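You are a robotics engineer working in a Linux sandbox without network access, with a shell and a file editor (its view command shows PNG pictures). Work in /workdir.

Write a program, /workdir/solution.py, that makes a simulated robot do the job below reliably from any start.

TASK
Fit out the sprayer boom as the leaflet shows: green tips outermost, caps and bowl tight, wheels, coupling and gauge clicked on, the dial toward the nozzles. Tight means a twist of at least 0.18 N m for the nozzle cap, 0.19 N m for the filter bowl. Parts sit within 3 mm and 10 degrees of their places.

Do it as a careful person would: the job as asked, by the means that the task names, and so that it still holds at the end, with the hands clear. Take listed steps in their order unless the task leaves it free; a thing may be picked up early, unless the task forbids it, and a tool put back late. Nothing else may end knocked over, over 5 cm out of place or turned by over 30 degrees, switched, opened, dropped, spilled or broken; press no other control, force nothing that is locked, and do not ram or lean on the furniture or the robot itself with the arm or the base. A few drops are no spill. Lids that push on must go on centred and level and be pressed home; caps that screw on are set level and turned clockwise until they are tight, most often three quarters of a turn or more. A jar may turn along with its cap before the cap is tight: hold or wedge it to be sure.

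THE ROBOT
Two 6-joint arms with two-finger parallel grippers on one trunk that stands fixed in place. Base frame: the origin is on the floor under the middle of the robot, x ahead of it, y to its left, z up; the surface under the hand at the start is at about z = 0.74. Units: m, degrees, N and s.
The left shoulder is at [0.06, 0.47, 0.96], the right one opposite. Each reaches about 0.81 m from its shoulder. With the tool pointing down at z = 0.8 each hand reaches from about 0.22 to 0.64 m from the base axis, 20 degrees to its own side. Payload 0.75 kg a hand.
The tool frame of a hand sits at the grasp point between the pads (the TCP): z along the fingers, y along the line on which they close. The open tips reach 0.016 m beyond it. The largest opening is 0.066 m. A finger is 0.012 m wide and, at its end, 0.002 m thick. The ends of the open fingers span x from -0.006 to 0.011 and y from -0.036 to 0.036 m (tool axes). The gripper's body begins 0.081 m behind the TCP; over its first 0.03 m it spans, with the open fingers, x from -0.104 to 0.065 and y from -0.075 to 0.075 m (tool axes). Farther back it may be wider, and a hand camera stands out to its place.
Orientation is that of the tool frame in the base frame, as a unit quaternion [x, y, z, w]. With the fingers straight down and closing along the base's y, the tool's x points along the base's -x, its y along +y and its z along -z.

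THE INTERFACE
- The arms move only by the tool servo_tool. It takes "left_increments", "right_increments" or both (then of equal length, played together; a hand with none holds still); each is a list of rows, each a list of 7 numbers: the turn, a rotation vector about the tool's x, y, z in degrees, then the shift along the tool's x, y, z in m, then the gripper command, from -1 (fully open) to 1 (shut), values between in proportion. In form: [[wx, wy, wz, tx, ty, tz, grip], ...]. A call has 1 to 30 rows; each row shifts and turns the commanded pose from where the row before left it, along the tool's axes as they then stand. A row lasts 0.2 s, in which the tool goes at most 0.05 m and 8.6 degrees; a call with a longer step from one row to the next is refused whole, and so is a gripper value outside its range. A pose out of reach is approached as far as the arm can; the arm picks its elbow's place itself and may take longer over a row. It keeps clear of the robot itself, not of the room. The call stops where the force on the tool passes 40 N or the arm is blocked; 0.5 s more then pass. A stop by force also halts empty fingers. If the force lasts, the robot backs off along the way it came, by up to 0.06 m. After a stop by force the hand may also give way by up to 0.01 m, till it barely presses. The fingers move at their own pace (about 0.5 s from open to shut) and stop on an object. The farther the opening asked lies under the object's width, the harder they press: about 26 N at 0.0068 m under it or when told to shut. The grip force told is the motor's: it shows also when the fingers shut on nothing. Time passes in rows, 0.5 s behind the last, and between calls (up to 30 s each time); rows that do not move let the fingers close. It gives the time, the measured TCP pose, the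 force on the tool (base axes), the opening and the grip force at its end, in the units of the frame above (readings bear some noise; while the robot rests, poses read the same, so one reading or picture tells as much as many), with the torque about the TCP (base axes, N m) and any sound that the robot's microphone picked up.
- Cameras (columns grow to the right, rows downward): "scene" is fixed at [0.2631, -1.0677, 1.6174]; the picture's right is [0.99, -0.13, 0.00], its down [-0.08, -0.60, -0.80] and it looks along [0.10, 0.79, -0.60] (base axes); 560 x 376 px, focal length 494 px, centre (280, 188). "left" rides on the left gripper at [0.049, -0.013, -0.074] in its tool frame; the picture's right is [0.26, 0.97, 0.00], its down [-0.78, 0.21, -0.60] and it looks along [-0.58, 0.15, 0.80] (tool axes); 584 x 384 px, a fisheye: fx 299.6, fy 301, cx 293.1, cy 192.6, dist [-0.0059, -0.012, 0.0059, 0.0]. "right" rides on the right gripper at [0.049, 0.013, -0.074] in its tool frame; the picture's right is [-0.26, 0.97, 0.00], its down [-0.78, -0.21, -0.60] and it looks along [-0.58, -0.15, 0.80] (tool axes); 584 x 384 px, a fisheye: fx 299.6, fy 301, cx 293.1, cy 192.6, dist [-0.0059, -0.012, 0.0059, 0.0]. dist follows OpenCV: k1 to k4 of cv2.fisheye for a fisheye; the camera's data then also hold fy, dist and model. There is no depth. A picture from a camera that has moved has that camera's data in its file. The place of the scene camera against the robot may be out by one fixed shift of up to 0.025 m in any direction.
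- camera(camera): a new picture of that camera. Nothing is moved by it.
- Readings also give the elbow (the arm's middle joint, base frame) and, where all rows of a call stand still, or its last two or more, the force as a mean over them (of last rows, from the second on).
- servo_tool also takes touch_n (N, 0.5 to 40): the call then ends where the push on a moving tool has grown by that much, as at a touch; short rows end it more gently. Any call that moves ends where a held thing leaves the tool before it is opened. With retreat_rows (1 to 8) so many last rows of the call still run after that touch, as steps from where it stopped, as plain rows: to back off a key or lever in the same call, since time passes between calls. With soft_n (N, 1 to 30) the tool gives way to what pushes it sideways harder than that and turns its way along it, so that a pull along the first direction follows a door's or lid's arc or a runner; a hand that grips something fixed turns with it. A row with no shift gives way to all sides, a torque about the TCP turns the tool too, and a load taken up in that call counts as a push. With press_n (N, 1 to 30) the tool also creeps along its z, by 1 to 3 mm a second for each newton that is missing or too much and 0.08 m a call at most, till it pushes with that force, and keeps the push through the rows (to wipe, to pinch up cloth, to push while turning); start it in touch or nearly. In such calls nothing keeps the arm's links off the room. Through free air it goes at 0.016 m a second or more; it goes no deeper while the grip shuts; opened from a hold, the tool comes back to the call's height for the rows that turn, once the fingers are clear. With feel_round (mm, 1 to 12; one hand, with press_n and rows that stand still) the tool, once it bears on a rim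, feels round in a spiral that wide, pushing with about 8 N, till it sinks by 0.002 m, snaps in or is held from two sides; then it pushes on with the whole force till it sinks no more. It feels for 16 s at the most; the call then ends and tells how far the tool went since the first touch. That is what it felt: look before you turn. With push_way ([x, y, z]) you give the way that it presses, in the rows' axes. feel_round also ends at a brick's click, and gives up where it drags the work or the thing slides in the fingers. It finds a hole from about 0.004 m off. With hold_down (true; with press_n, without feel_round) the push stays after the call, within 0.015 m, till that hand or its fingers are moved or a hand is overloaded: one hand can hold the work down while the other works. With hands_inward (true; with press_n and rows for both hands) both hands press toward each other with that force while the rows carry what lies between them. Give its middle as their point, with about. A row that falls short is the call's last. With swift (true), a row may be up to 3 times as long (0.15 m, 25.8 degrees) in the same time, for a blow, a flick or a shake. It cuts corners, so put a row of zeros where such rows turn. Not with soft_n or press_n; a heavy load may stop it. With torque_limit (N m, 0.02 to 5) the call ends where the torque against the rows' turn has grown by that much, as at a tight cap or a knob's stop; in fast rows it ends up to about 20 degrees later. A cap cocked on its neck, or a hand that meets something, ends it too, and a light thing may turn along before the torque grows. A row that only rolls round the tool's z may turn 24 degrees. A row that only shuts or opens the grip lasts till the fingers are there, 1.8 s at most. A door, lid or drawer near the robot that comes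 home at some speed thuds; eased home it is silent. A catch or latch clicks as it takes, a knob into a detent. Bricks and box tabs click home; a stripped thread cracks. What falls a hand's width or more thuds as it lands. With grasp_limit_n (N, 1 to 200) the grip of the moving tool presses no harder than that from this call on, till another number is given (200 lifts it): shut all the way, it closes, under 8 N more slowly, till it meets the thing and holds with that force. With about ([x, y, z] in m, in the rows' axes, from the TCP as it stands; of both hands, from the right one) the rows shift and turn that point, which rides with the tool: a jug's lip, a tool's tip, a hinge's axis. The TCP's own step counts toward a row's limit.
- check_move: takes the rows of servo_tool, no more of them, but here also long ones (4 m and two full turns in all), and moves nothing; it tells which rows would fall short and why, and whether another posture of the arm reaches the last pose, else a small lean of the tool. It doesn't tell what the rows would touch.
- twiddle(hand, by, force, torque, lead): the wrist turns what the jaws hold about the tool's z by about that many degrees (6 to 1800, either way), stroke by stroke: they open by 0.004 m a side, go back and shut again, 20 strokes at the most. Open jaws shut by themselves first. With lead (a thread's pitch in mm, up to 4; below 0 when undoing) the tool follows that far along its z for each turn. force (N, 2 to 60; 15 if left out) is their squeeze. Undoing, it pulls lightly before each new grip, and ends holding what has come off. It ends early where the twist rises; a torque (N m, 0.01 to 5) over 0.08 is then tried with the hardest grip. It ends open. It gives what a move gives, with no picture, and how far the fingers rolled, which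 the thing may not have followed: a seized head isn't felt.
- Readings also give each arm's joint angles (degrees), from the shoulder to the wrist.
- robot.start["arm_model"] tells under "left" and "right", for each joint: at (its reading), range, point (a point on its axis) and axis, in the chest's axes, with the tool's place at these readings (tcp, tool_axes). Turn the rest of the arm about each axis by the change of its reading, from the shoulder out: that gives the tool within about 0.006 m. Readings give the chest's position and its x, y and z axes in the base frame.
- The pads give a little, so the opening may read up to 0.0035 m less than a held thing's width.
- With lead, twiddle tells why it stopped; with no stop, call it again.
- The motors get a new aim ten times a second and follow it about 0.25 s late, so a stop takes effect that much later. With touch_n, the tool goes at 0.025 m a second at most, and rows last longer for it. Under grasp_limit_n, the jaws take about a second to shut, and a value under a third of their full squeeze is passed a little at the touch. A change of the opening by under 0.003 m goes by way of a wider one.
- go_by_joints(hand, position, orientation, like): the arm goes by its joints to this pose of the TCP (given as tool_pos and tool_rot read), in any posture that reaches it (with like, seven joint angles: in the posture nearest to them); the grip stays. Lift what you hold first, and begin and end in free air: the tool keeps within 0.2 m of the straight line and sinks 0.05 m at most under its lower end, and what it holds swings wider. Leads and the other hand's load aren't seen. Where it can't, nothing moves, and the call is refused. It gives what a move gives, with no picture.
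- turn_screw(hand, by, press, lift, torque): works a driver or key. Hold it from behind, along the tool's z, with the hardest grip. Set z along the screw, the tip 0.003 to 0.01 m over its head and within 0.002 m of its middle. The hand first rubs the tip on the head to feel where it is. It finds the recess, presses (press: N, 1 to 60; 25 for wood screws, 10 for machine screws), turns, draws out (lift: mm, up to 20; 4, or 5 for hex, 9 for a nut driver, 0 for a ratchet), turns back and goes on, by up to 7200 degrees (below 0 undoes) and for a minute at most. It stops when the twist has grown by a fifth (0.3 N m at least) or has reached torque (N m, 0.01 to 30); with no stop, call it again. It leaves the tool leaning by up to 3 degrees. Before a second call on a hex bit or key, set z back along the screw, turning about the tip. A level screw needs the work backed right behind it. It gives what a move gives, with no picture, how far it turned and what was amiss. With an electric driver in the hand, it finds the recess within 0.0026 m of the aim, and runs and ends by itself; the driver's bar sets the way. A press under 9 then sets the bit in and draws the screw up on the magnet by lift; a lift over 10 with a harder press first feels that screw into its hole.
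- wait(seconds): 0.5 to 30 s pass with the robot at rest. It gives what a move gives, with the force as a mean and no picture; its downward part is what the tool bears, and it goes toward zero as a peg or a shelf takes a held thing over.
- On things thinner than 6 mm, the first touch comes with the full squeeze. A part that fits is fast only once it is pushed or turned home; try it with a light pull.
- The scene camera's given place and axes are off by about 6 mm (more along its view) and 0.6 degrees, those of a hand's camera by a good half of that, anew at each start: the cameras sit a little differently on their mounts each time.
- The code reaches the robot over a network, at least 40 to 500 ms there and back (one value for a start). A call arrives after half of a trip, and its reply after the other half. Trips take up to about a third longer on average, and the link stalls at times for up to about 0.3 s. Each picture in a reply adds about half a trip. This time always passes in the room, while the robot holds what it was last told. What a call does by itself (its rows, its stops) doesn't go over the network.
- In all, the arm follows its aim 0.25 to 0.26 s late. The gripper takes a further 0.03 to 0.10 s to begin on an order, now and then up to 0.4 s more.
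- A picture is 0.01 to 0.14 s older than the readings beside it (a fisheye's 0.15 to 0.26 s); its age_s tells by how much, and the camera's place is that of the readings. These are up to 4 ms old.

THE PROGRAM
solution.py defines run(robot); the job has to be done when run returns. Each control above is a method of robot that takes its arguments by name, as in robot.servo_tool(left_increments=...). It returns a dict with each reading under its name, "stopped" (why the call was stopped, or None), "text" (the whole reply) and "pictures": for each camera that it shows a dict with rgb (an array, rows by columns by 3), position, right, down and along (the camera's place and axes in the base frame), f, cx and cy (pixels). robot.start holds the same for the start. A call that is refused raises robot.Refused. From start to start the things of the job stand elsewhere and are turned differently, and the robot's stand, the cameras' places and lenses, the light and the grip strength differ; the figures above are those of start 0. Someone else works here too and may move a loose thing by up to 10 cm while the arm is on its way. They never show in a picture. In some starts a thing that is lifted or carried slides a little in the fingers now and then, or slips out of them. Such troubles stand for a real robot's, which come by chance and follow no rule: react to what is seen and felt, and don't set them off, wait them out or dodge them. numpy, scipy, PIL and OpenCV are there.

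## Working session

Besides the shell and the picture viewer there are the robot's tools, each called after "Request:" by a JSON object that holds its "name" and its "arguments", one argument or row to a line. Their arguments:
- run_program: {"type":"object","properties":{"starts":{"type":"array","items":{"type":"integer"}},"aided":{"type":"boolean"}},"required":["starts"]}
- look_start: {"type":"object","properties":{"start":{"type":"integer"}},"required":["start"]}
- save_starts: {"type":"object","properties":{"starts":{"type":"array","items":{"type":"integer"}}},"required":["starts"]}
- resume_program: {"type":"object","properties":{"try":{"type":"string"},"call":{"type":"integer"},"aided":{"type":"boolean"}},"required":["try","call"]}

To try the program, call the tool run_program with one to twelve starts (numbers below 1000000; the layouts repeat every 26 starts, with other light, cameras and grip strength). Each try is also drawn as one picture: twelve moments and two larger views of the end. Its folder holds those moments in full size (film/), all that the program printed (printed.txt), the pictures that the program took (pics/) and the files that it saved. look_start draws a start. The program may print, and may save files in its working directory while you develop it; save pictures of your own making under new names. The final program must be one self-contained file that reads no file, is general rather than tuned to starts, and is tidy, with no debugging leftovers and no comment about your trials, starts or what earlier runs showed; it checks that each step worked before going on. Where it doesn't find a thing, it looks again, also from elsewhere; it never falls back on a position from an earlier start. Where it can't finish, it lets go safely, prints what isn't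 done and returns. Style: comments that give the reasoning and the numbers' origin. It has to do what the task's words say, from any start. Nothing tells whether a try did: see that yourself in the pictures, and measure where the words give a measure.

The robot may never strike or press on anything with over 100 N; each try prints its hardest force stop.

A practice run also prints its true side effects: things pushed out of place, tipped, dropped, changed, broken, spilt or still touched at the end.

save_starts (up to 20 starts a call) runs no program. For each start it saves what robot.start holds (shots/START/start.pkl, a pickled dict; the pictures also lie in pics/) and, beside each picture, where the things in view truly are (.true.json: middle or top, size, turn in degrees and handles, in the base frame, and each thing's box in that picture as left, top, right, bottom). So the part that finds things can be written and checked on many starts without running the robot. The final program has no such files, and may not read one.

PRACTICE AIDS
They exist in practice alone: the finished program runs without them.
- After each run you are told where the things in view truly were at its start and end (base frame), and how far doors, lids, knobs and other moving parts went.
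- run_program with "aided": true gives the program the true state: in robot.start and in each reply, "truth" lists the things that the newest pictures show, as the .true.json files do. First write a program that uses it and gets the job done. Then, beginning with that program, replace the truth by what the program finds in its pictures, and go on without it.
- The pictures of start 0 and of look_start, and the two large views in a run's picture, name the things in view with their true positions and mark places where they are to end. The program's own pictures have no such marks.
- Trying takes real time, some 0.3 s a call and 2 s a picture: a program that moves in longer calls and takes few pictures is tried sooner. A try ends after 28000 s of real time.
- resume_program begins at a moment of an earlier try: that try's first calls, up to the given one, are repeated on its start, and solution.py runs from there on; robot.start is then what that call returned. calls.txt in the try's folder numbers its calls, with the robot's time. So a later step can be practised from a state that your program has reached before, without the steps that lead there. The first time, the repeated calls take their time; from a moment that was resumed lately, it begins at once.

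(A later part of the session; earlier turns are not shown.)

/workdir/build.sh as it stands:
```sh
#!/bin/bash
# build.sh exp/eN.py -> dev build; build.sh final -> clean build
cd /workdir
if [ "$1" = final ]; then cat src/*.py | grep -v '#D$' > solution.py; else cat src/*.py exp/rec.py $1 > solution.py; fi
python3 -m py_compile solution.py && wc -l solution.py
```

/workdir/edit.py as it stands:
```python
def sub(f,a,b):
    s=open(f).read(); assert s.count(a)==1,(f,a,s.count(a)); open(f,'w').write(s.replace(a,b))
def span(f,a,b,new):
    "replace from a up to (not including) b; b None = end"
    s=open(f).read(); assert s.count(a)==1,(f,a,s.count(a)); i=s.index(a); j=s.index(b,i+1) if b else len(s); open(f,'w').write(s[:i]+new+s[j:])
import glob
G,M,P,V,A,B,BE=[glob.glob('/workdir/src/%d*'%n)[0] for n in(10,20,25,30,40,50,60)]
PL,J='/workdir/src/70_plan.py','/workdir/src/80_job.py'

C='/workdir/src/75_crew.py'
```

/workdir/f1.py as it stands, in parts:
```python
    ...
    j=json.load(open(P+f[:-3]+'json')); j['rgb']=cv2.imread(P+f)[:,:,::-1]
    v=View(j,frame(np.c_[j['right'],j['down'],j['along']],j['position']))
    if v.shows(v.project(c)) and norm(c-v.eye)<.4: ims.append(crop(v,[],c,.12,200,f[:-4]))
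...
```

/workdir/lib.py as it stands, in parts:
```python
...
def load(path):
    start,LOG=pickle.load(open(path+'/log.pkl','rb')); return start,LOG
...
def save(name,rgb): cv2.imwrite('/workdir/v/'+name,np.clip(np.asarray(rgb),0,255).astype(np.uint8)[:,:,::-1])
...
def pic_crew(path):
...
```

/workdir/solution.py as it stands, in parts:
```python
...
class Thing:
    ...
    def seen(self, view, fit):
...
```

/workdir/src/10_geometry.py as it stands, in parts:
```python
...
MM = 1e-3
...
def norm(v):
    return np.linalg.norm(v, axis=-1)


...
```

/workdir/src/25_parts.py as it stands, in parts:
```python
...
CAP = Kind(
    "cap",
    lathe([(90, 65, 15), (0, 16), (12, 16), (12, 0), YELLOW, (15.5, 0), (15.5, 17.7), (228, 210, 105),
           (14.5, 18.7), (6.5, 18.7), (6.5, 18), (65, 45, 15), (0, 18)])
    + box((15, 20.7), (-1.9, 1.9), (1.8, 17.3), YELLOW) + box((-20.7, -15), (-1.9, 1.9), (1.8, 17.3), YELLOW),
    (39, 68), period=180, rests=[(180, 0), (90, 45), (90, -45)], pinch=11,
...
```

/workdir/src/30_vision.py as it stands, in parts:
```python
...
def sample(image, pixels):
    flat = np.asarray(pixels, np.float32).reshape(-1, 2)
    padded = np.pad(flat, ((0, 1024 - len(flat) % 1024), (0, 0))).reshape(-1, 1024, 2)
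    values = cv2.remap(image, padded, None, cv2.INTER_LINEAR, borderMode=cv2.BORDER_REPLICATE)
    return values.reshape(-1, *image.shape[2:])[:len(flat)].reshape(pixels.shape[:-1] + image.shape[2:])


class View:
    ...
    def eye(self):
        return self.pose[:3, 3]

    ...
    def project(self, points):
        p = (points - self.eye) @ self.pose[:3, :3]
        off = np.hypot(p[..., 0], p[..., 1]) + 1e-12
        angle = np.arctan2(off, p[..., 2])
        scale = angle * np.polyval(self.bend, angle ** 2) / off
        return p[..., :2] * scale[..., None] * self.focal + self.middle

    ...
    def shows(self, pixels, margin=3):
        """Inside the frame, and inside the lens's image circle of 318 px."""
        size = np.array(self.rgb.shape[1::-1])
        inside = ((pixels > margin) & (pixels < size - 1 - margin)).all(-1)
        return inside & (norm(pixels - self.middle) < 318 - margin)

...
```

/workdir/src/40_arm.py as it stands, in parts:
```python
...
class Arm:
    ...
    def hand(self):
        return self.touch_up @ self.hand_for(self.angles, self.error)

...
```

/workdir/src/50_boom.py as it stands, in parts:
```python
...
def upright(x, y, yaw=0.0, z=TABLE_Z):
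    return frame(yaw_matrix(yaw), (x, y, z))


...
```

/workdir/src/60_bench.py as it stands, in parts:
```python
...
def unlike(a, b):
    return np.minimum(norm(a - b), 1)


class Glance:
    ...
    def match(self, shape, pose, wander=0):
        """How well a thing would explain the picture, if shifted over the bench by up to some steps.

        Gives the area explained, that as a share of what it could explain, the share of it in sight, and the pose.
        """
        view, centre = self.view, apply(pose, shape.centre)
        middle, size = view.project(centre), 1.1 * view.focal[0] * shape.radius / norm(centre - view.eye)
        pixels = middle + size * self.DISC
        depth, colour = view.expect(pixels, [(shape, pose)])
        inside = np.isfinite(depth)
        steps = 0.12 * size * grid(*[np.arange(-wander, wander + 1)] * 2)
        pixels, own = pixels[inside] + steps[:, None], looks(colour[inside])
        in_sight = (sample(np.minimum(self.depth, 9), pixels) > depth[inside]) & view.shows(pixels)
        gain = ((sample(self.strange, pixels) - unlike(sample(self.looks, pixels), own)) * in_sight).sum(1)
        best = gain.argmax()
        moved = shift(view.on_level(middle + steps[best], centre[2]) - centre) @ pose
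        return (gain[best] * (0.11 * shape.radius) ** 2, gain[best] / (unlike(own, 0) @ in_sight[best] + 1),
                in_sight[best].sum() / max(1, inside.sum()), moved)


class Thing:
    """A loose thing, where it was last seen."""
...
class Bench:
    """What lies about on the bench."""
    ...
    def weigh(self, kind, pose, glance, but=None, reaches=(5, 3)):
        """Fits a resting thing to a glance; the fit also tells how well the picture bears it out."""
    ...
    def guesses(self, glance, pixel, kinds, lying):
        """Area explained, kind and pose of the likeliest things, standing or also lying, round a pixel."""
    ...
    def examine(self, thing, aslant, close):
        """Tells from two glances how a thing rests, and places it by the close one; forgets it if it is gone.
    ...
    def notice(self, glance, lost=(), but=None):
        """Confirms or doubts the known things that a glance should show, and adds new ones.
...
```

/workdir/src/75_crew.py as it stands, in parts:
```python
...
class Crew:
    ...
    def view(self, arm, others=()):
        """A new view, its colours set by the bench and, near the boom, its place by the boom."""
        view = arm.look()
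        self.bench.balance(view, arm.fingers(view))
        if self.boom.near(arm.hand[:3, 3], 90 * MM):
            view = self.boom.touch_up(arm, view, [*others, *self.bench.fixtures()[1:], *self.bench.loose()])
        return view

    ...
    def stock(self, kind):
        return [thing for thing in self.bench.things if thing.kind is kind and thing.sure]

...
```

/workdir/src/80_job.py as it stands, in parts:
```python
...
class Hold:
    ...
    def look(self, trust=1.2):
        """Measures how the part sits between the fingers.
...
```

View /workdir/runs/027_start459260/film.png

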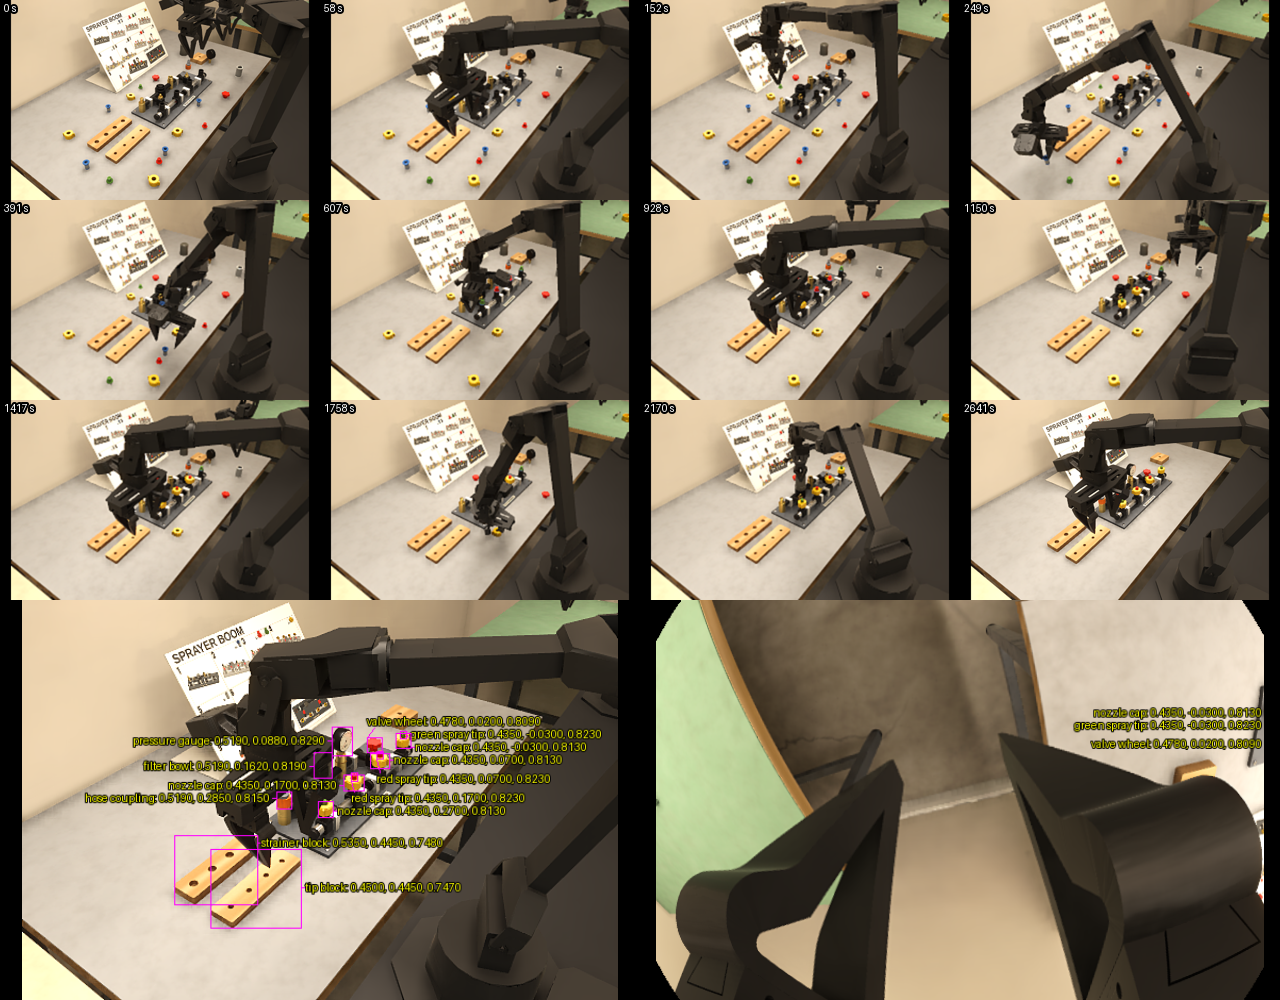

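```bash
cd /workdir && export OMP_NUM_THREADS=1 && cat > g11.py <<'EOF'
from lib import *
rb,crew,glances,nxt=pic_crew('runs/027_start459260')
c=np.array([.338,.307,.749]); ims=[]
for i in range(16,len(rb.fs)):
    j=json.load(open(rb.P+rb.fs[i][:-3]+'json'))
    if norm(np.array(j['position'])-c)>.2 or int(rb.fs[i].split('_')[0])<400: continue
    rb.i=i; g=nxt(); px=g.view.project(c)
    if not g.view.shows(px,20): continue
    fs=[crew.bench.weigh(k,p,g) for _,k,p in crew.bench.guesses(g,px,[CAP],False)]
    if not fs: fs=[crew.bench.weigh(CAP,upright(*c[:2],y)@CAP.rests[0],g,None,(8,5,3)) for y in (.85,)]; tag='noguess'
    else: tag=''
    f=max(fs,key=lambda f:f.share+f.likeness)
    if f.in_sight<.5: continue
    print(rb.last,tag,'%.2f %.2f %.2f'%(f.share,f.likeness,f.in_sight),int(f.good),end=' | ')
    x,y=px.round().astype(int); im=cv2.resize(np.uint8(np.pad(np.clip(g.view.rgb,0,255),((70,70),(70,70),(0,0)))[y:y+140,x:x+140]),(150,150)); cv2.putText(im,rb.last[:4],(2,14),0,.5,(255,0,0),1); ims.append(im)
ims=ims[:24]
while len(ims)%8: ims.append(ims[0]*0)
save('a.png',np.vstack([np.hstack(ims[i:i+8]) for i in range(0,len(ims),8)]))
EOF
python3 g11.py
```

```text
630_left.png  0.55 0.59 1.00 1 | 666_left.png  0.50 0.47 1.00 1 | 703_left.png  0.55 0.58 1.00 1 | 710_left.png  0.14 0.93 1.00 0 | 
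```

View /workdir/v/a.png

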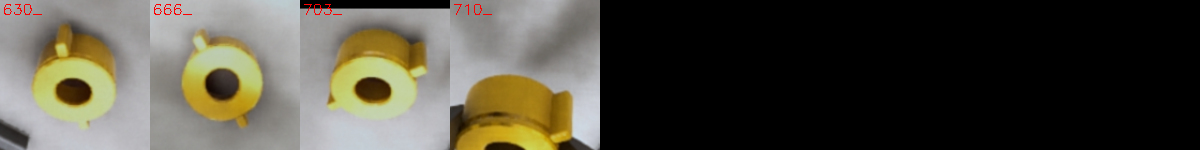

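```bash
cd /workdir && export OMP_NUM_THREADS=1 && cat > g12.py <<'EOF'
from lib import *
rb,crew,glances,nxt=pic_crew('runs/027_start459260')
for i in range(16,len(rb.fs)):
    n=int(rb.fs[i].split('_')[0])
    if 380<n<=703:
        rb.i=i; arm=crew.arms['right' in rb.fs[i]]; arm.look(); print(n,arm.side[0],*(arm.hand[:3,3]*100).round().astype(int),end=' | ')
EOF
python3 g12.py
```

```text
381 l 27 36 96 | 383 l 27 24 95 | 385 l 37 12 95 | 387 l 47 12 95 | 390 l 47 24 96 | 392 l 56 36 95 | 395 r 37 -36 95 | 397 r 47 -36 95 | 399 r 47 -36 96 | 401 r 47 -24 95 | 405 r 47 -24 95 | 408 l 37 60 95 | 410 l 59 33 84 | 412 l 62 24 78 | 417 l 61 24 77 | 420 l 43 17 86 | 425 l 43 17 81 | 461 l 36 12 86 | 463 l 37 12 95 | 465 l 37 24 96 | 467 l 37 24 95 | 469 l 47 24 95 | 472 l 47 24 96 | 476 l 47 24 95 | 479 l 56 36 95 | 481 l 56 48 96 | 484 l 47 12 95 | 486 l 47 0 95 | 489 l 47 0 96 | 493 l 27 12 96 | 497 r 47 -48 95 | 499 r 47 -48 95 | 502 l 27 61 84 | 504 l 28 52 78 | 509 l 28 52 77 | 511 l 43 8 84 | 518 l 43 7 81 | 553 l 36 1 86 | 556 l 37 0 95 | 558 l 27 12 96 | 560 l 37 12 95 | 562 l 37 0 95 | 564 l 47 0 95 | 566 l 47 0 96 | 568 l 47 0 96 | 570 l 47 0 95 | 573 l 37 0 96 | 575 l 37 0 96 | 579 l 27 0 96 | 582 l 27 -12 95 | 584 l 27 -12 95 | 586 l 47 12 95 | 589 r 53 -27 84 | 591 r 52 -18 80 | 593 r 47 -12 95 | 595 r 47 -12 96 | 597 r 37 -12 96 | 600 r 27 0 95 | 602 r 27 12 95 | 604 r 27 12 96 | 606 r 27 12 96 | 608 r 27 12 95 | 612 l 27 48 95 | 615 r 47 -36 95 | 617 r 47 -36 96 | 619 r 47 -24 95 | 621 r 47 -24 95 | 624 l 47 48 95 | 628 l 32 22 84 | 630 l 34 31 78 | 632 l 27 36 95 | 634 l 27 36 96 | 636 l 27 36 96 | 638 l 27 24 95 | 640 l 37 12 95 | 642 l 47 12 96 | 644 l 47 24 95 | 646 l 56 36 95 | 649 r 37 -36 95 | 651 r 47 -36 95 | 654 r 47 -36 96 | 656 r 47 -24 95 | 659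 r 47 -24 96 | 662 l 37 60 95 | 664 l 35 40 84 | 666 l 34 31 78 | 669 l 27 36 96 | 671 l 27 36 95 | 673 l 27 36 96 | 675 l 27 24 95 | 677 l 37 12 95 | 680 l 47 12 95 | 682 l 47 24 96 | 684 l 55 36 95 | 687 r 37 -36 95 | 689 r 47 -36 95 | 691 r 47 -36 95 | 693 r 47 -24 95 | 696 r 47 -24 96 | 699 l 37 60 95 | 701 l 41 37 84 | 703 l 34 30 78 | 
```

```bash
cd /workdir && export OMP_NUM_THREADS=1 && cat > g13.py <<'EOF'
from lib import *
import lib as S
rb,crew,glances,nxt=pic_crew('runs/027_start459260'); b=crew.bench
c=np.array([.338,.307,.749]); num=[int(f.split('_')[0]) for f in rb.fs]; last=None
def show(tag):
    global last
    now=[(t.kind.name[:4],*(t.centre/MM).round(-1).astype(int).tolist(),t.credit,int(t.sure)) for t in b.things if norm(t.centre-c)<.07]
    if now!=last: print(tag,now)
    last=now
for g in glances: b.notice(g)
show('cal')
while num[rb.i]<=408:
    g=nxt(); px=g.view.project(c)
    if g.view.shows(px) and norm(g.view.eye-c)<.55 and (g.view.eye[2]>1 or crew.arms[0].hand[2,3]>.835): b.notice(g,[CAP] if num[rb.i]>330 else ()); show(rb.last)
S.note=lambda *a: print(*a)
for n in 628,664,701:
    t=Thing(CAP,upright(*c[:2],.85)@CAP.rests[0]); t.credit=1; t.eyes=[c+.3]; b.things=[x for x in b.things if not (x.kind is CAP and norm(x.centre-c)<.02)]+[t]
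    rb.i=num.index(n); a,cl=nxt(),nxt(); b.examine(t,a,cl); show('ex%d'%n)
    for g in a,cl: b.notice(g,but=t); show('no')
    print(t in b.things)
EOF
python3 g13.py | sed 's/np.float[0-9]*//g' | cut -c1-200 | head -60; sed -i 's/380<n<=703/n<=381 and (n<110 or n>340)/' g12.py; python3 g12.py
```

```text
cal [('cap', 340, 310, 750, 1, 0)]
051_left.png [('cap', 340, 310, 750, 2, 1)]
084_left.png [('cap', 340, 310, 750, 3, 1)]
104_left.png [('cap', 340, 310, 750, 2, 1)]
142_left.png [('cap', 340, 310, 750, 3, 1)]
154_left.png [('cap', 340, 310, 750, 4, 1)]
167_left.png [('cap', 340, 310, 750, 3, 1)]
211_left.png [('cap', 340, 310, 750, 2, 1)]
236_left.png [('cap', 340, 310, 750, 3, 1)]
278_left.png [('cap', 340, 310, 750, 2, 1)]
282_left.png [('cap', 340, 310, 750, 1, 0)]
284_left.png []
293_left.png [('cap', 340, 310, 750, 1, 0)]
295_left.png []
314_left.png [('cap', 340, 310, 750, 1, 0)]
367_left.png []
369_left.png [('cap', 340, 310, 750, 1, 0)]
372_left.png []
387_left.png [('cap', 340, 310, 750, 1, 0)]
390_left.png []
408_left.png [('cap', 340, 310, 750, 1, 0)]
    boom 0.56 257 [ 0.55 -0.63  0.55] [ 0.01 -0.05  0.17]
    boom 0.56 205 [1.92 0.14 0.48] [ 0.01 -0.05  0.17]
ex628 []
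no [('cap', 340, 310, 750, 1, 0)]
False
    boom 0.44 654 [-0.41 -0.41  0.43] [ 0.34 -0.11  0.08]
    boom 0.41 135 [-0.56  0.46  1.28] [0.13 0.04 0.14]
      guess cap 92 16 [(93, (0.22), (0.16)), (203, (0.13), (0.35))] [ -2.   -11.32  -1.74] 16
      guess cap 88 15 [(96, (0.26), (0.16)), (247, (0.16), (0.39))] [ 1.24 -9.65 -0.69] 8
ex664 []
no [('cap', 340, 310, 750, 1, 0)]
False
    boom 0.68 410 [-0.59 -0.47  0.11] [ 0.34 -0.23  0.08]
    boom 0.52 786 [-0.35 -1.15  0.72] [ 0.23  0.13 -0.11]
      guess cap 0 -1 [(218, (0.51), (0.29)), (481, (0.55), (0.6))] [0.87 0.01 0.75] 1
      guess cap 0 -1 [(197, (0.44), (0.27)), (482, (0.51), (0.6))] [ 0.86 -0.28  0.44] 22
      guess cap 92 16 [(165, (0.22), (0.28)), (276, (0.15), (0.37))] [-6.49 -1.76 -0.15] 5
      guess cap 91 16 [(150, (0.19), (0.25)), (301, (0.17), (0.41))] [-8.02  5.44  3.05] 4
      guess cap 87 16 [(145, (0.24), (0.22)), (254, (0.14), (0.32))] [-6.25  0.6  -0.24] 12
      guess cap 85 14 [(165, (0.27), (0.26)), (317, (0.18), (0.39))] [-4.64  0.99 -4.81] 5
      guess cap 180 18 [(139, (0.24), (0.17)), (405, (0.28), (0.45))] [0.3  0.12 0.23] 0
      guess cap 180 19 [(125, (0.18), (0.15)), (421, (0.26), (0.47))] [-3.3  -4.84 -2.1 ] 20
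ex701 [('cap', 340, 310, 750, 2, 1)]
True
51 l 37 60 95 | 54 l 37 60 95 | 56 l 37 48 96 | 59 l 47 36 95 | 61 l 56 48 95 | 63 l 47 48 96 | 68 l 47 48 95 | 70 l 56 36 95 | 75 r 47 -48 95 | 78 r 47 -48 95 | 80 r 56 -48 96 | 84 l 47 60 95 | 87 l 56 48 95 | 89 l 56 48 95 | 92 l 43 52 85 | 94 l 48 60 79 | 100 l 48 60 79 | 104 l 43 27 85 | 367 l 39 35 86 | 369 l 47 36 95 | 372 l 26 28 84 | 375 l 34 31 78 | 377 l 27 36 95 | 379 l 27 36 96 | 381 l 27 36 96 | 
```

```bash
cd /workdir && export OMP_NUM_THREADS=1 && cat > g14.py <<'EOF'
from lib import *
rb,crew,glances,nxt=pic_crew('runs/027_start459260'); b=crew.bench
c=np.array([.338,.307,.749]); num=[int(f.split('_')[0]) for f in rb.fs]; ims=[]
for n in 284,295,367,372,390,628,664,701:
    rb.i=num.index(n); g=nxt(); px=g.view.project(c); pose=upright(*c[:2],.85)@CAP.rests[0]
    _,lk,ins,p=g.match(CAP.shape,pose,3); f=b.weigh(CAP,pose,g)
    print(n,'%.2f %.2f'%(lk,ins),'fit %.2f %.2f'%(f.share,f.likeness),end=' | ')
    x,y=px.round().astype(int); r=int(1.6*300*.021/norm(g.view.eye-c)); raw=cv2.imread(rb.P+rb.last)[:,:,::-1]
    ims.append(np.vstack([cv2.resize(np.uint8(np.pad(np.clip(i,0,255),((r,r),(r,r),(0,0)))[y:y+2*r,x:x+2*r]),(150,150)) for i in (raw,g.view.rgb)]))
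save('a.png',np.hstack(ims))
EOF
python3 g14.py; grep -n "def tone" -A8 src/*.py | cut -d- -f3-; grep -n "YELLOW" src/20_models.py | head -3
```

```text
284 -0.13 1.00 fit 0.50 -0.18 | 295 0.03 1.00 fit 0.57 0.03 | 367 -0.24 1.00 fit 0.40 -0.25 | 372 0.07 1.00 fit 0.44 0.07 | 390 0.04 1.00 fit 0.58 0.03 | 628 0.02 1.00 fit 0.48 -0.01 | 664 0.08 1.00 fit 0.45 0.05 | 701 0.27 1.00 fit 0.51 0.28 | src/30_vision.py:5:def tone(rgb):
    """Log brightness and two log colour ratios.

    Differences of these do not change with exposure or colour cast. The
    ratios weigh more, since shade and gloss change mostly the brightness.
    """
    mix = np.array([[1 / 3, 1.0, 0.5], [1 / 3, -1.0, 0.5], [1 / 3, 0.0, -1.0]], np.float32)
    return np.log(np.asarray(rgb, np.float32) + 12) @ mix

9:BLUE, RED, GREEN, YELLOW, ORANGE = (75, 125, 198), (218, 60, 48), (90, 140, 65), (232, 188, 58), (228, 115, 48)
```

View /workdir/v/a.png

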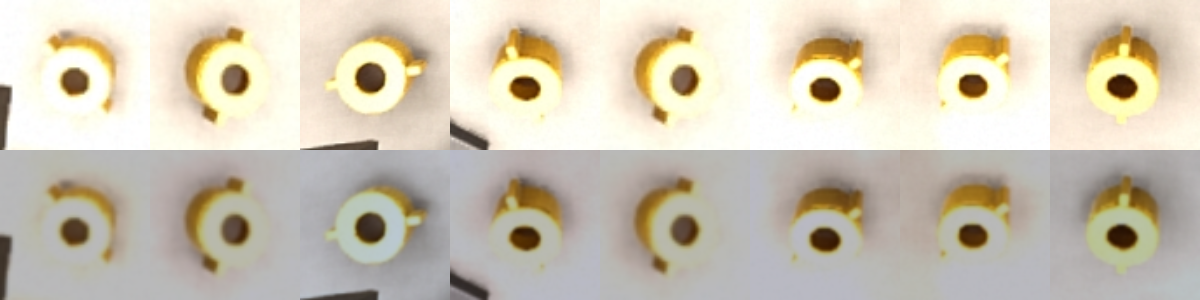

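```bash
cd /workdir && sed -n 4,10p src/20_models.py; sed -n '/def cast/,/return/p' src/*.py | tail -12; sed -n '/^class View/,/def project/p' src/30_vision.py
```

```text
# Sizes are in mm, measured on the parts. Colours are those of a top face in a
# picture scaled so that the bench is TABLE.

TABLE, PLATE, WHITE, STEEL = (185, 185, 185), (85, 90, 100), (240, 240, 240), (290, 290, 290)
BLACK, HOLE, FINGER, BRASS, BORE = (28, 28, 29), (4, 4, 4), (42, 42, 42), (225, 180, 85), (90, 55, 15)
BLUE, RED, GREEN, YELLOW, ORANGE = (75, 125, 198), (218, 60, 48), (90, 140, 65), (232, 188, 58), (228, 115, 48)
MESH, SMOKE, GREY, RIM, WOOD = (170, 170, 172), (118, 112, 102), (142, 144, 150), (275, 275, 275), (203, 191, 156)
                hit = ((t > 0) & (along >= 0) & (along <= self.length[face])
                       & (abs(out * self.n_r[face] + up * self.n_z[face]) < 1e-5))
                found[ray[hit], face[hit]] = np.minimum(found[ray[hit], face[hit]], t[hit])
            depth, colour = found.min(1), self.colour[found.argmin(1)]
        for planes, paints in self.blocks:
            closing = rays @ planes[:, :3].T + 1e-12
            t = -(planes[:, :3] @ eye + planes[:, 3]) / closing
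            entries = np.where(closing < 0, t, -np.inf)
            enter, leave = entries.max(1), np.where(closing > 0, t, np.inf).min(1)
            hit = (enter > 0) & (enter < leave) & (enter < depth)
            depth[hit], colour[hit] = enter[hit], paints[entries[hit].argmax(1)]
        return depth, colour
class View:
    """A hand camera's fisheye picture and the pose from which it was taken."""

    def __init__(self, picture, pose, angles=None):
        self.rgb = cv2.GaussianBlur(np.asarray(picture["rgb"], np.float32), (0, 0), 0.6)
        self.focal = np.array([picture["f"], picture["fy"]])
        self.middle = np.array([picture["cx"], picture["cy"]]) - PIXEL_CENTRE
        self.bend = [*picture["dist"][::-1], 1.0]
        self.pose, self.angles = pose, angles

    @property
    def eye(self):
        return self.pose[:3, 3]

    def moved(self, pose):
        other = copy.copy(self)
        other.pose = pose
        return other

    def project(self, points):
```

```bash
cd /workdir && export OMP_NUM_THREADS=1 && python3 - <<'EOF'
from edit import *
sub(V,'''        self.focal = np.array([picture["f"], picture["fy"]])
''','''        self.burnt = np.float32(self.rgb[..., :2].min(-1) > 240)    # red and green are at the end of their range
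        self.focal = np.array([picture["f"], picture["fy"]])
''')
sub(BE,'''        gain = ((sample(self.strange, pixels) - unlike(sample(self.looks, pixels), own)) * in_sight).sum(1)
''','''        # Glare burns a yellow face out to white, so such pixels say little about a colour as light as that.
        weight = in_sight * (1 - 0.75 * sample(view.burnt, pixels) * (colour[inside, :2].mean(1) > 205))
        gain = ((sample(self.strange, pixels) - unlike(sample(self.looks, pixels), own)) * weight).sum(1)
''')
sub(BE,'(unlike(own, 0) @ in_sight[best] + 1)','(unlike(own, 0) @ weight[best] + 1)')
EOF
(python3 g14.py; echo) & python3 g13.py | sed 's/np.float[0-9]*//g' | grep -v "boom\|guess cap [^0]" | cut -c1-120 > o1.txt; wait; cat o1.txt
cat > g15.py <<'EOF'
import glob,cv2,numpy as np
r=[]
for p in sorted(glob.glob('runs/0*_start*')):
    if int(p[5:8])<13: continue
    v=[]
    for s in 'left','right':
        fs=sorted(glob.glob(p+'/pics/*%s.png'%s))[2:30:6]
        if fs: v.append(np.mean([(cv2.imread(f)[...,1:].min(-1)>240).mean() for f in fs]))
    if v: r.append((round(float(max(v)),2),p[5:]))
print(len(r),sorted(r)[::-1][:16],np.median([x[0] for x in r]))
EOF
python3 g15.py
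```

```text
284 0.16 1.00 fit 0.50 0.19 | 295 0.30 1.00 fit 0.57 0.30 | 367 0.06 1.00 fit 0.40 0.09 | 372 0.38 1.00 fit 0.44 0.40 | 390 0.31 1.00 fit 0.58 0.31 | 628 0.38 1.00 fit 0.48 0.36 | 664 0.35 1.00 fit 0.45 0.40 | 701 0.49 1.00 fit 0.51 0.52 | 
cal [('cap', 340, 310, 750, 2, 1)]
051_left.png [('cap', 340, 310, 750, 3, 1)]
084_left.png [('cap', 340, 310, 750, 4, 1)]
167_left.png [('cap', 340, 310, 750, 3, 1)]
211_left.png [('cap', 340, 310, 750, 2, 1)]
213_left.png [('cap', 340, 310, 750, 3, 1)]
236_left.png [('cap', 340, 310, 750, 4, 1)]
286_left.png [('cap', 340, 310, 750, 3, 1)]
289_left.png [('cap', 340, 310, 750, 2, 1)]
293_left.png [('cap', 340, 310, 750, 3, 1)]
295_left.png [('cap', 340, 310, 750, 4, 1)]
367_left.png [('cap', 340, 310, 750, 3, 1)]
369_left.png [('cap', 340, 310, 750, 4, 1)]
381_left.png [('cap', 340, 310, 750, 3, 1)]
383_left.png [('cap', 340, 310, 750, 2, 1)]
385_left.png [('cap', 340, 310, 750, 3, 1)]
387_left.png [('cap', 340, 310, 750, 4, 1)]
      guess cap 0 -1 [(192, (0.48), (0.37)), (402, (0.55), (0.72))] [ 0.9  -1.06  1.4 ] 1
      guess cap 0 -1 [(176, (0.38), (0.34)), (396, (0.46), (0.72))] [ 1.13 -0.96  1.1 ] 15
ex628 [('cap', 340, 310, 750, 2, 1)]
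True
      guess cap 0 -1 [(217, (0.44), (0.42)), (355, (0.49), (0.61))] [-0.41  1.23  1.38] 1
      guess cap 0 -1 [(218, (0.45), (0.42)), (354, (0.49), (0.61))] [-0.38  1.23  1.46] 1
True
      guess cap 0 -1 [(275, (0.51), (0.52)), (442, (0.56), (0.76))] [ 0.87 -0.    0.74] 1
      guess cap 0 -1 [(266, (0.44), (0.5)), (444, (0.56), (0.77))] [ 0.84 -0.    0.72] 6
True
123 [(0.45, '029_start801026'), (0.45, '027_start801026'), (0.36, '017_start137'), (0.34, '015_start42'), (0.32, '027_start459260'), (0.29, '014_start53'), (0.26, '019_start8'), (0.24, '014_start23'), (0.23, '017_start134'), (0.23, '017_start130'), (0.22, '024_start763840'), (0.22, '015_start69'), (0.22, '014_start24'), (0.2, '025_start194'), (0.2, '016_start53'), (0.19, '024_start17632')] 0.09
```

```bash
cd /workdir && export OMP_NUM_THREADS=1 && cat > g16.py <<'EOF'
from lib import *
for name in ['029_start801026','017_start137','015_start42','027_start459260','014_start53','019_start8','017_start134','024_start763840'][int(sys.argv[1])::2]:
    try: rb,crew,glances,nxt=pic_crew('runs/'+name)
    except Exception as e: print(name,repr(e)); continue
    while rb.i<min(len(rb.fs),24):
        g=nxt()
        if g.view.eye[2]<.97: break
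        glances.append(g)
    for mode in 'new','old':
        crew.bench.things=[]
        for g in glances:
            g.covered[:]=0
            if mode=='old': g.view.burnt=g.view.burnt*0
            crew.bench.notice(g)
        print(name,mode,*['%s%d/%d'%(k.name.split()[-1][:3] if 'tip' not in k.name else k.name[:3],len(crew.stock(k)),sum(t.kind is k for t in crew.bench.things)) for k in Bench.KINDS])
EOF
timeout 560 python3 g16.py 0 > o1.txt 2>&1 & timeout 560 python3 g16.py 1; wait; cat o1.txt
```

```text
017_start137 new rac1/2 blo1/1 str4/4 gre2/2 red2/2 cap4/4 scr1/1 bow1/1 whe2/2 gau1/1 cou1/1
017_start137 old rac1/2 blo1/1 str4/4 gre2/2 red2/2 cap4/4 scr1/1 bow1/1 whe2/2 gau1/1 cou1/1
027_start459260 new rac2/2 blo1/1 str4/4 gre2/2 red2/2 cap4/4 scr1/1 bow1/1 whe2/2 gau1/1 cou1/1
027_start459260 old rac2/2 blo1/1 str4/4 gre2/2 red2/2 cap2/2 scr1/1 bow1/1 whe2/2 gau1/1 cou1/1
019_start8 new rac3/3 blo1/1 str4/4 gre2/2 red2/2 cap4/4 scr1/1 bow1/1 whe2/2 gau1/1 cou1/1
019_start8 old rac3/3 blo1/1 str4/4 gre2/2 red2/2 cap3/4 scr1/1 bow1/1 whe2/2 gau1/1 cou1/1
024_start763840 new rac2/2 blo1/1 str4/4 gre2/2 red2/2 cap4/4 scr1/1 bow1/1 whe2/2 gau1/1 cou1/1
024_start763840 old rac2/2 blo1/1 str4/4 gre2/2 red2/2 cap4/4 scr1/1 bow1/1 whe2/2 gau1/1 cou1/1
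029_start801026 new rac2/2 blo0/1 str4/4 gre2/2 red2/2 cap4/4 scr1/1 bow0/0 whe2/2 gau0/0 cou1/1
029_start801026 old rac2/2 blo0/1 str4/4 gre2/2 red2/2 cap3/4 scr1/1 bow0/0 whe2/2 gau0/0 cou1/1
015_start42 new rac2/2 blo1/1 str4/4 gre2/2 red2/2 cap3/4 scr1/1 bow1/1 whe2/2 gau1/1 cou1/1
015_start42 old rac2/2 blo1/1 str4/4 gre2/2 red2/2 cap3/3 scr1/1 bow1/1 whe2/2 gau1/1 cou1/1
014_start53 FileNotFoundError(2, 'No such file or directory')
017_start134 new rac2/2 blo1/1 str4/4 gre2/2 red2/2 cap4/4 scr1/1 bow1/1 whe2/2 gau1/1 cou1/1
017_start134 old rac2/2 blo1/1 str4/4 gre2/2 red2/2 cap3/4 scr1/1 bow1/1 whe2/2 gau1/1 cou1/1
```

View /workdir/runs/027_start837504/film.png

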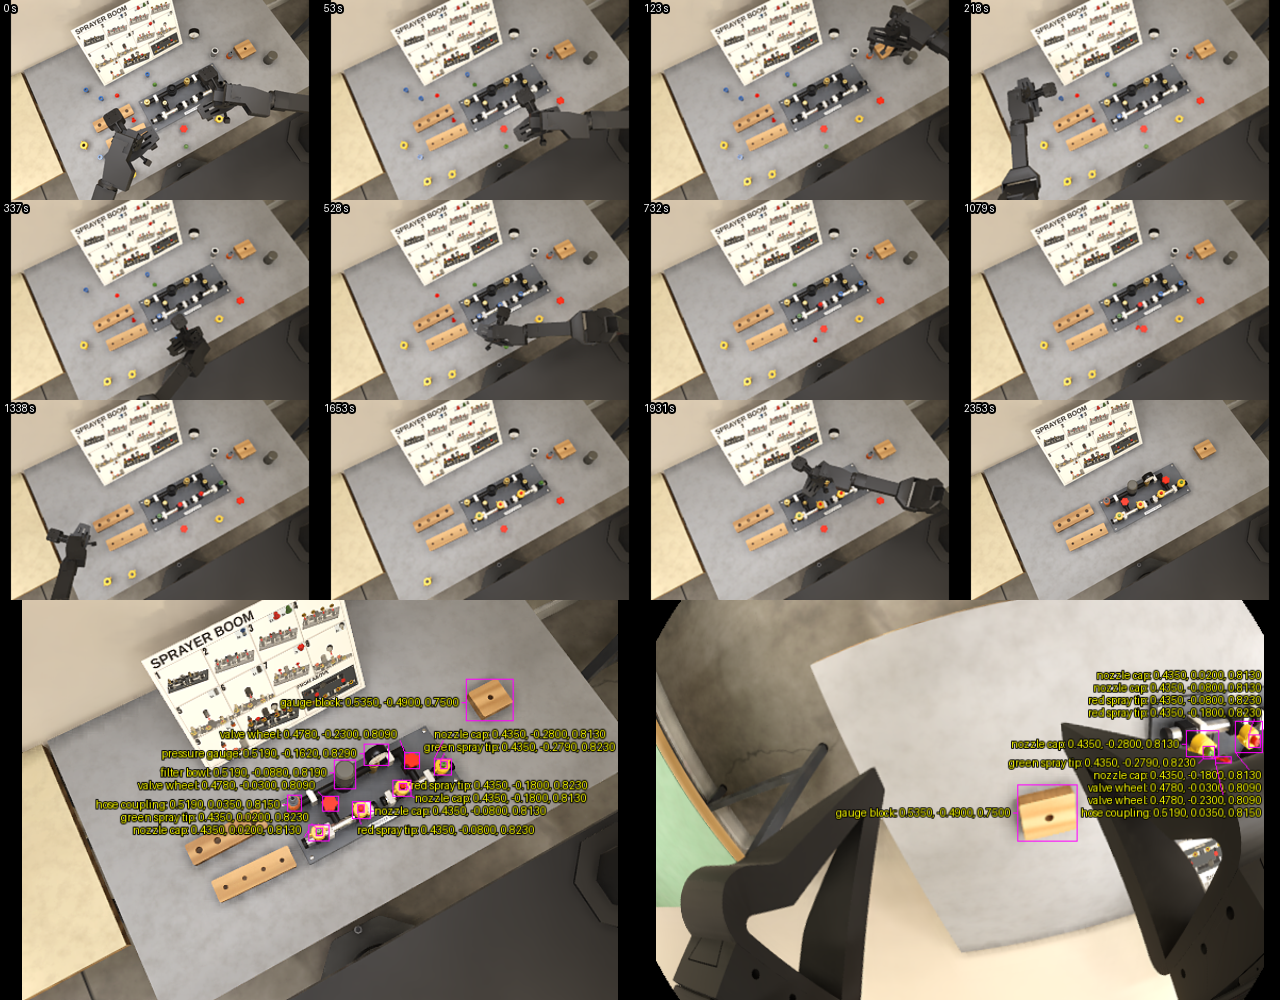

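```bash
cd /workdir && ./build.sh final; python3 lint.py; awk 'length>120' solution.py | wc -l; grep -c -E "note\(|keep\(|traceback|pickle|#D" solution.py; rm -rf bak/src_030; cp -r src bak/src_030; cp solution.py bak/solution_030.py; python3 - <<'EOF'
import random,glob
used={int(p.split('start')[1]) for p in glob.glob('/workdir/runs/0*_start*')}|{int(p.split('/')[-1]) for p in glob.glob('/workdir/shots/*')}
random.seed(1224); seen={18,1,23,7,19,22,25,15,16}; out=[]
while len(seen)<26:
    n=random.randrange(1000,1000000)
    if n%26 not in seen and n not in used: seen.add(n%26); out.append(n)
print(out[:12],[n%26 for n in out[:12]],out[12:])
EOF
```

```text
2355 solution.py
unknown attrs ['Refused', '_replace', 'as_matrix', 'as_rotvec', 'camera', 'cost', 'default_rng', 'end', 'equations', 'from_matrix', 'from_quat', 'from_rotvec', 'normal', 'servo_tool', 'simplices', 'x']
unused []
0
0
[109852, 764170, 37698, 843757, 445960, 450990, 742495, 336700, 924280, 677207, 674398, 542684] [2, 4, 24, 5, 8, 20, 13, 0, 6, 11, 10, 12] [130641, 379153, 434053, 504065, 891918]
```

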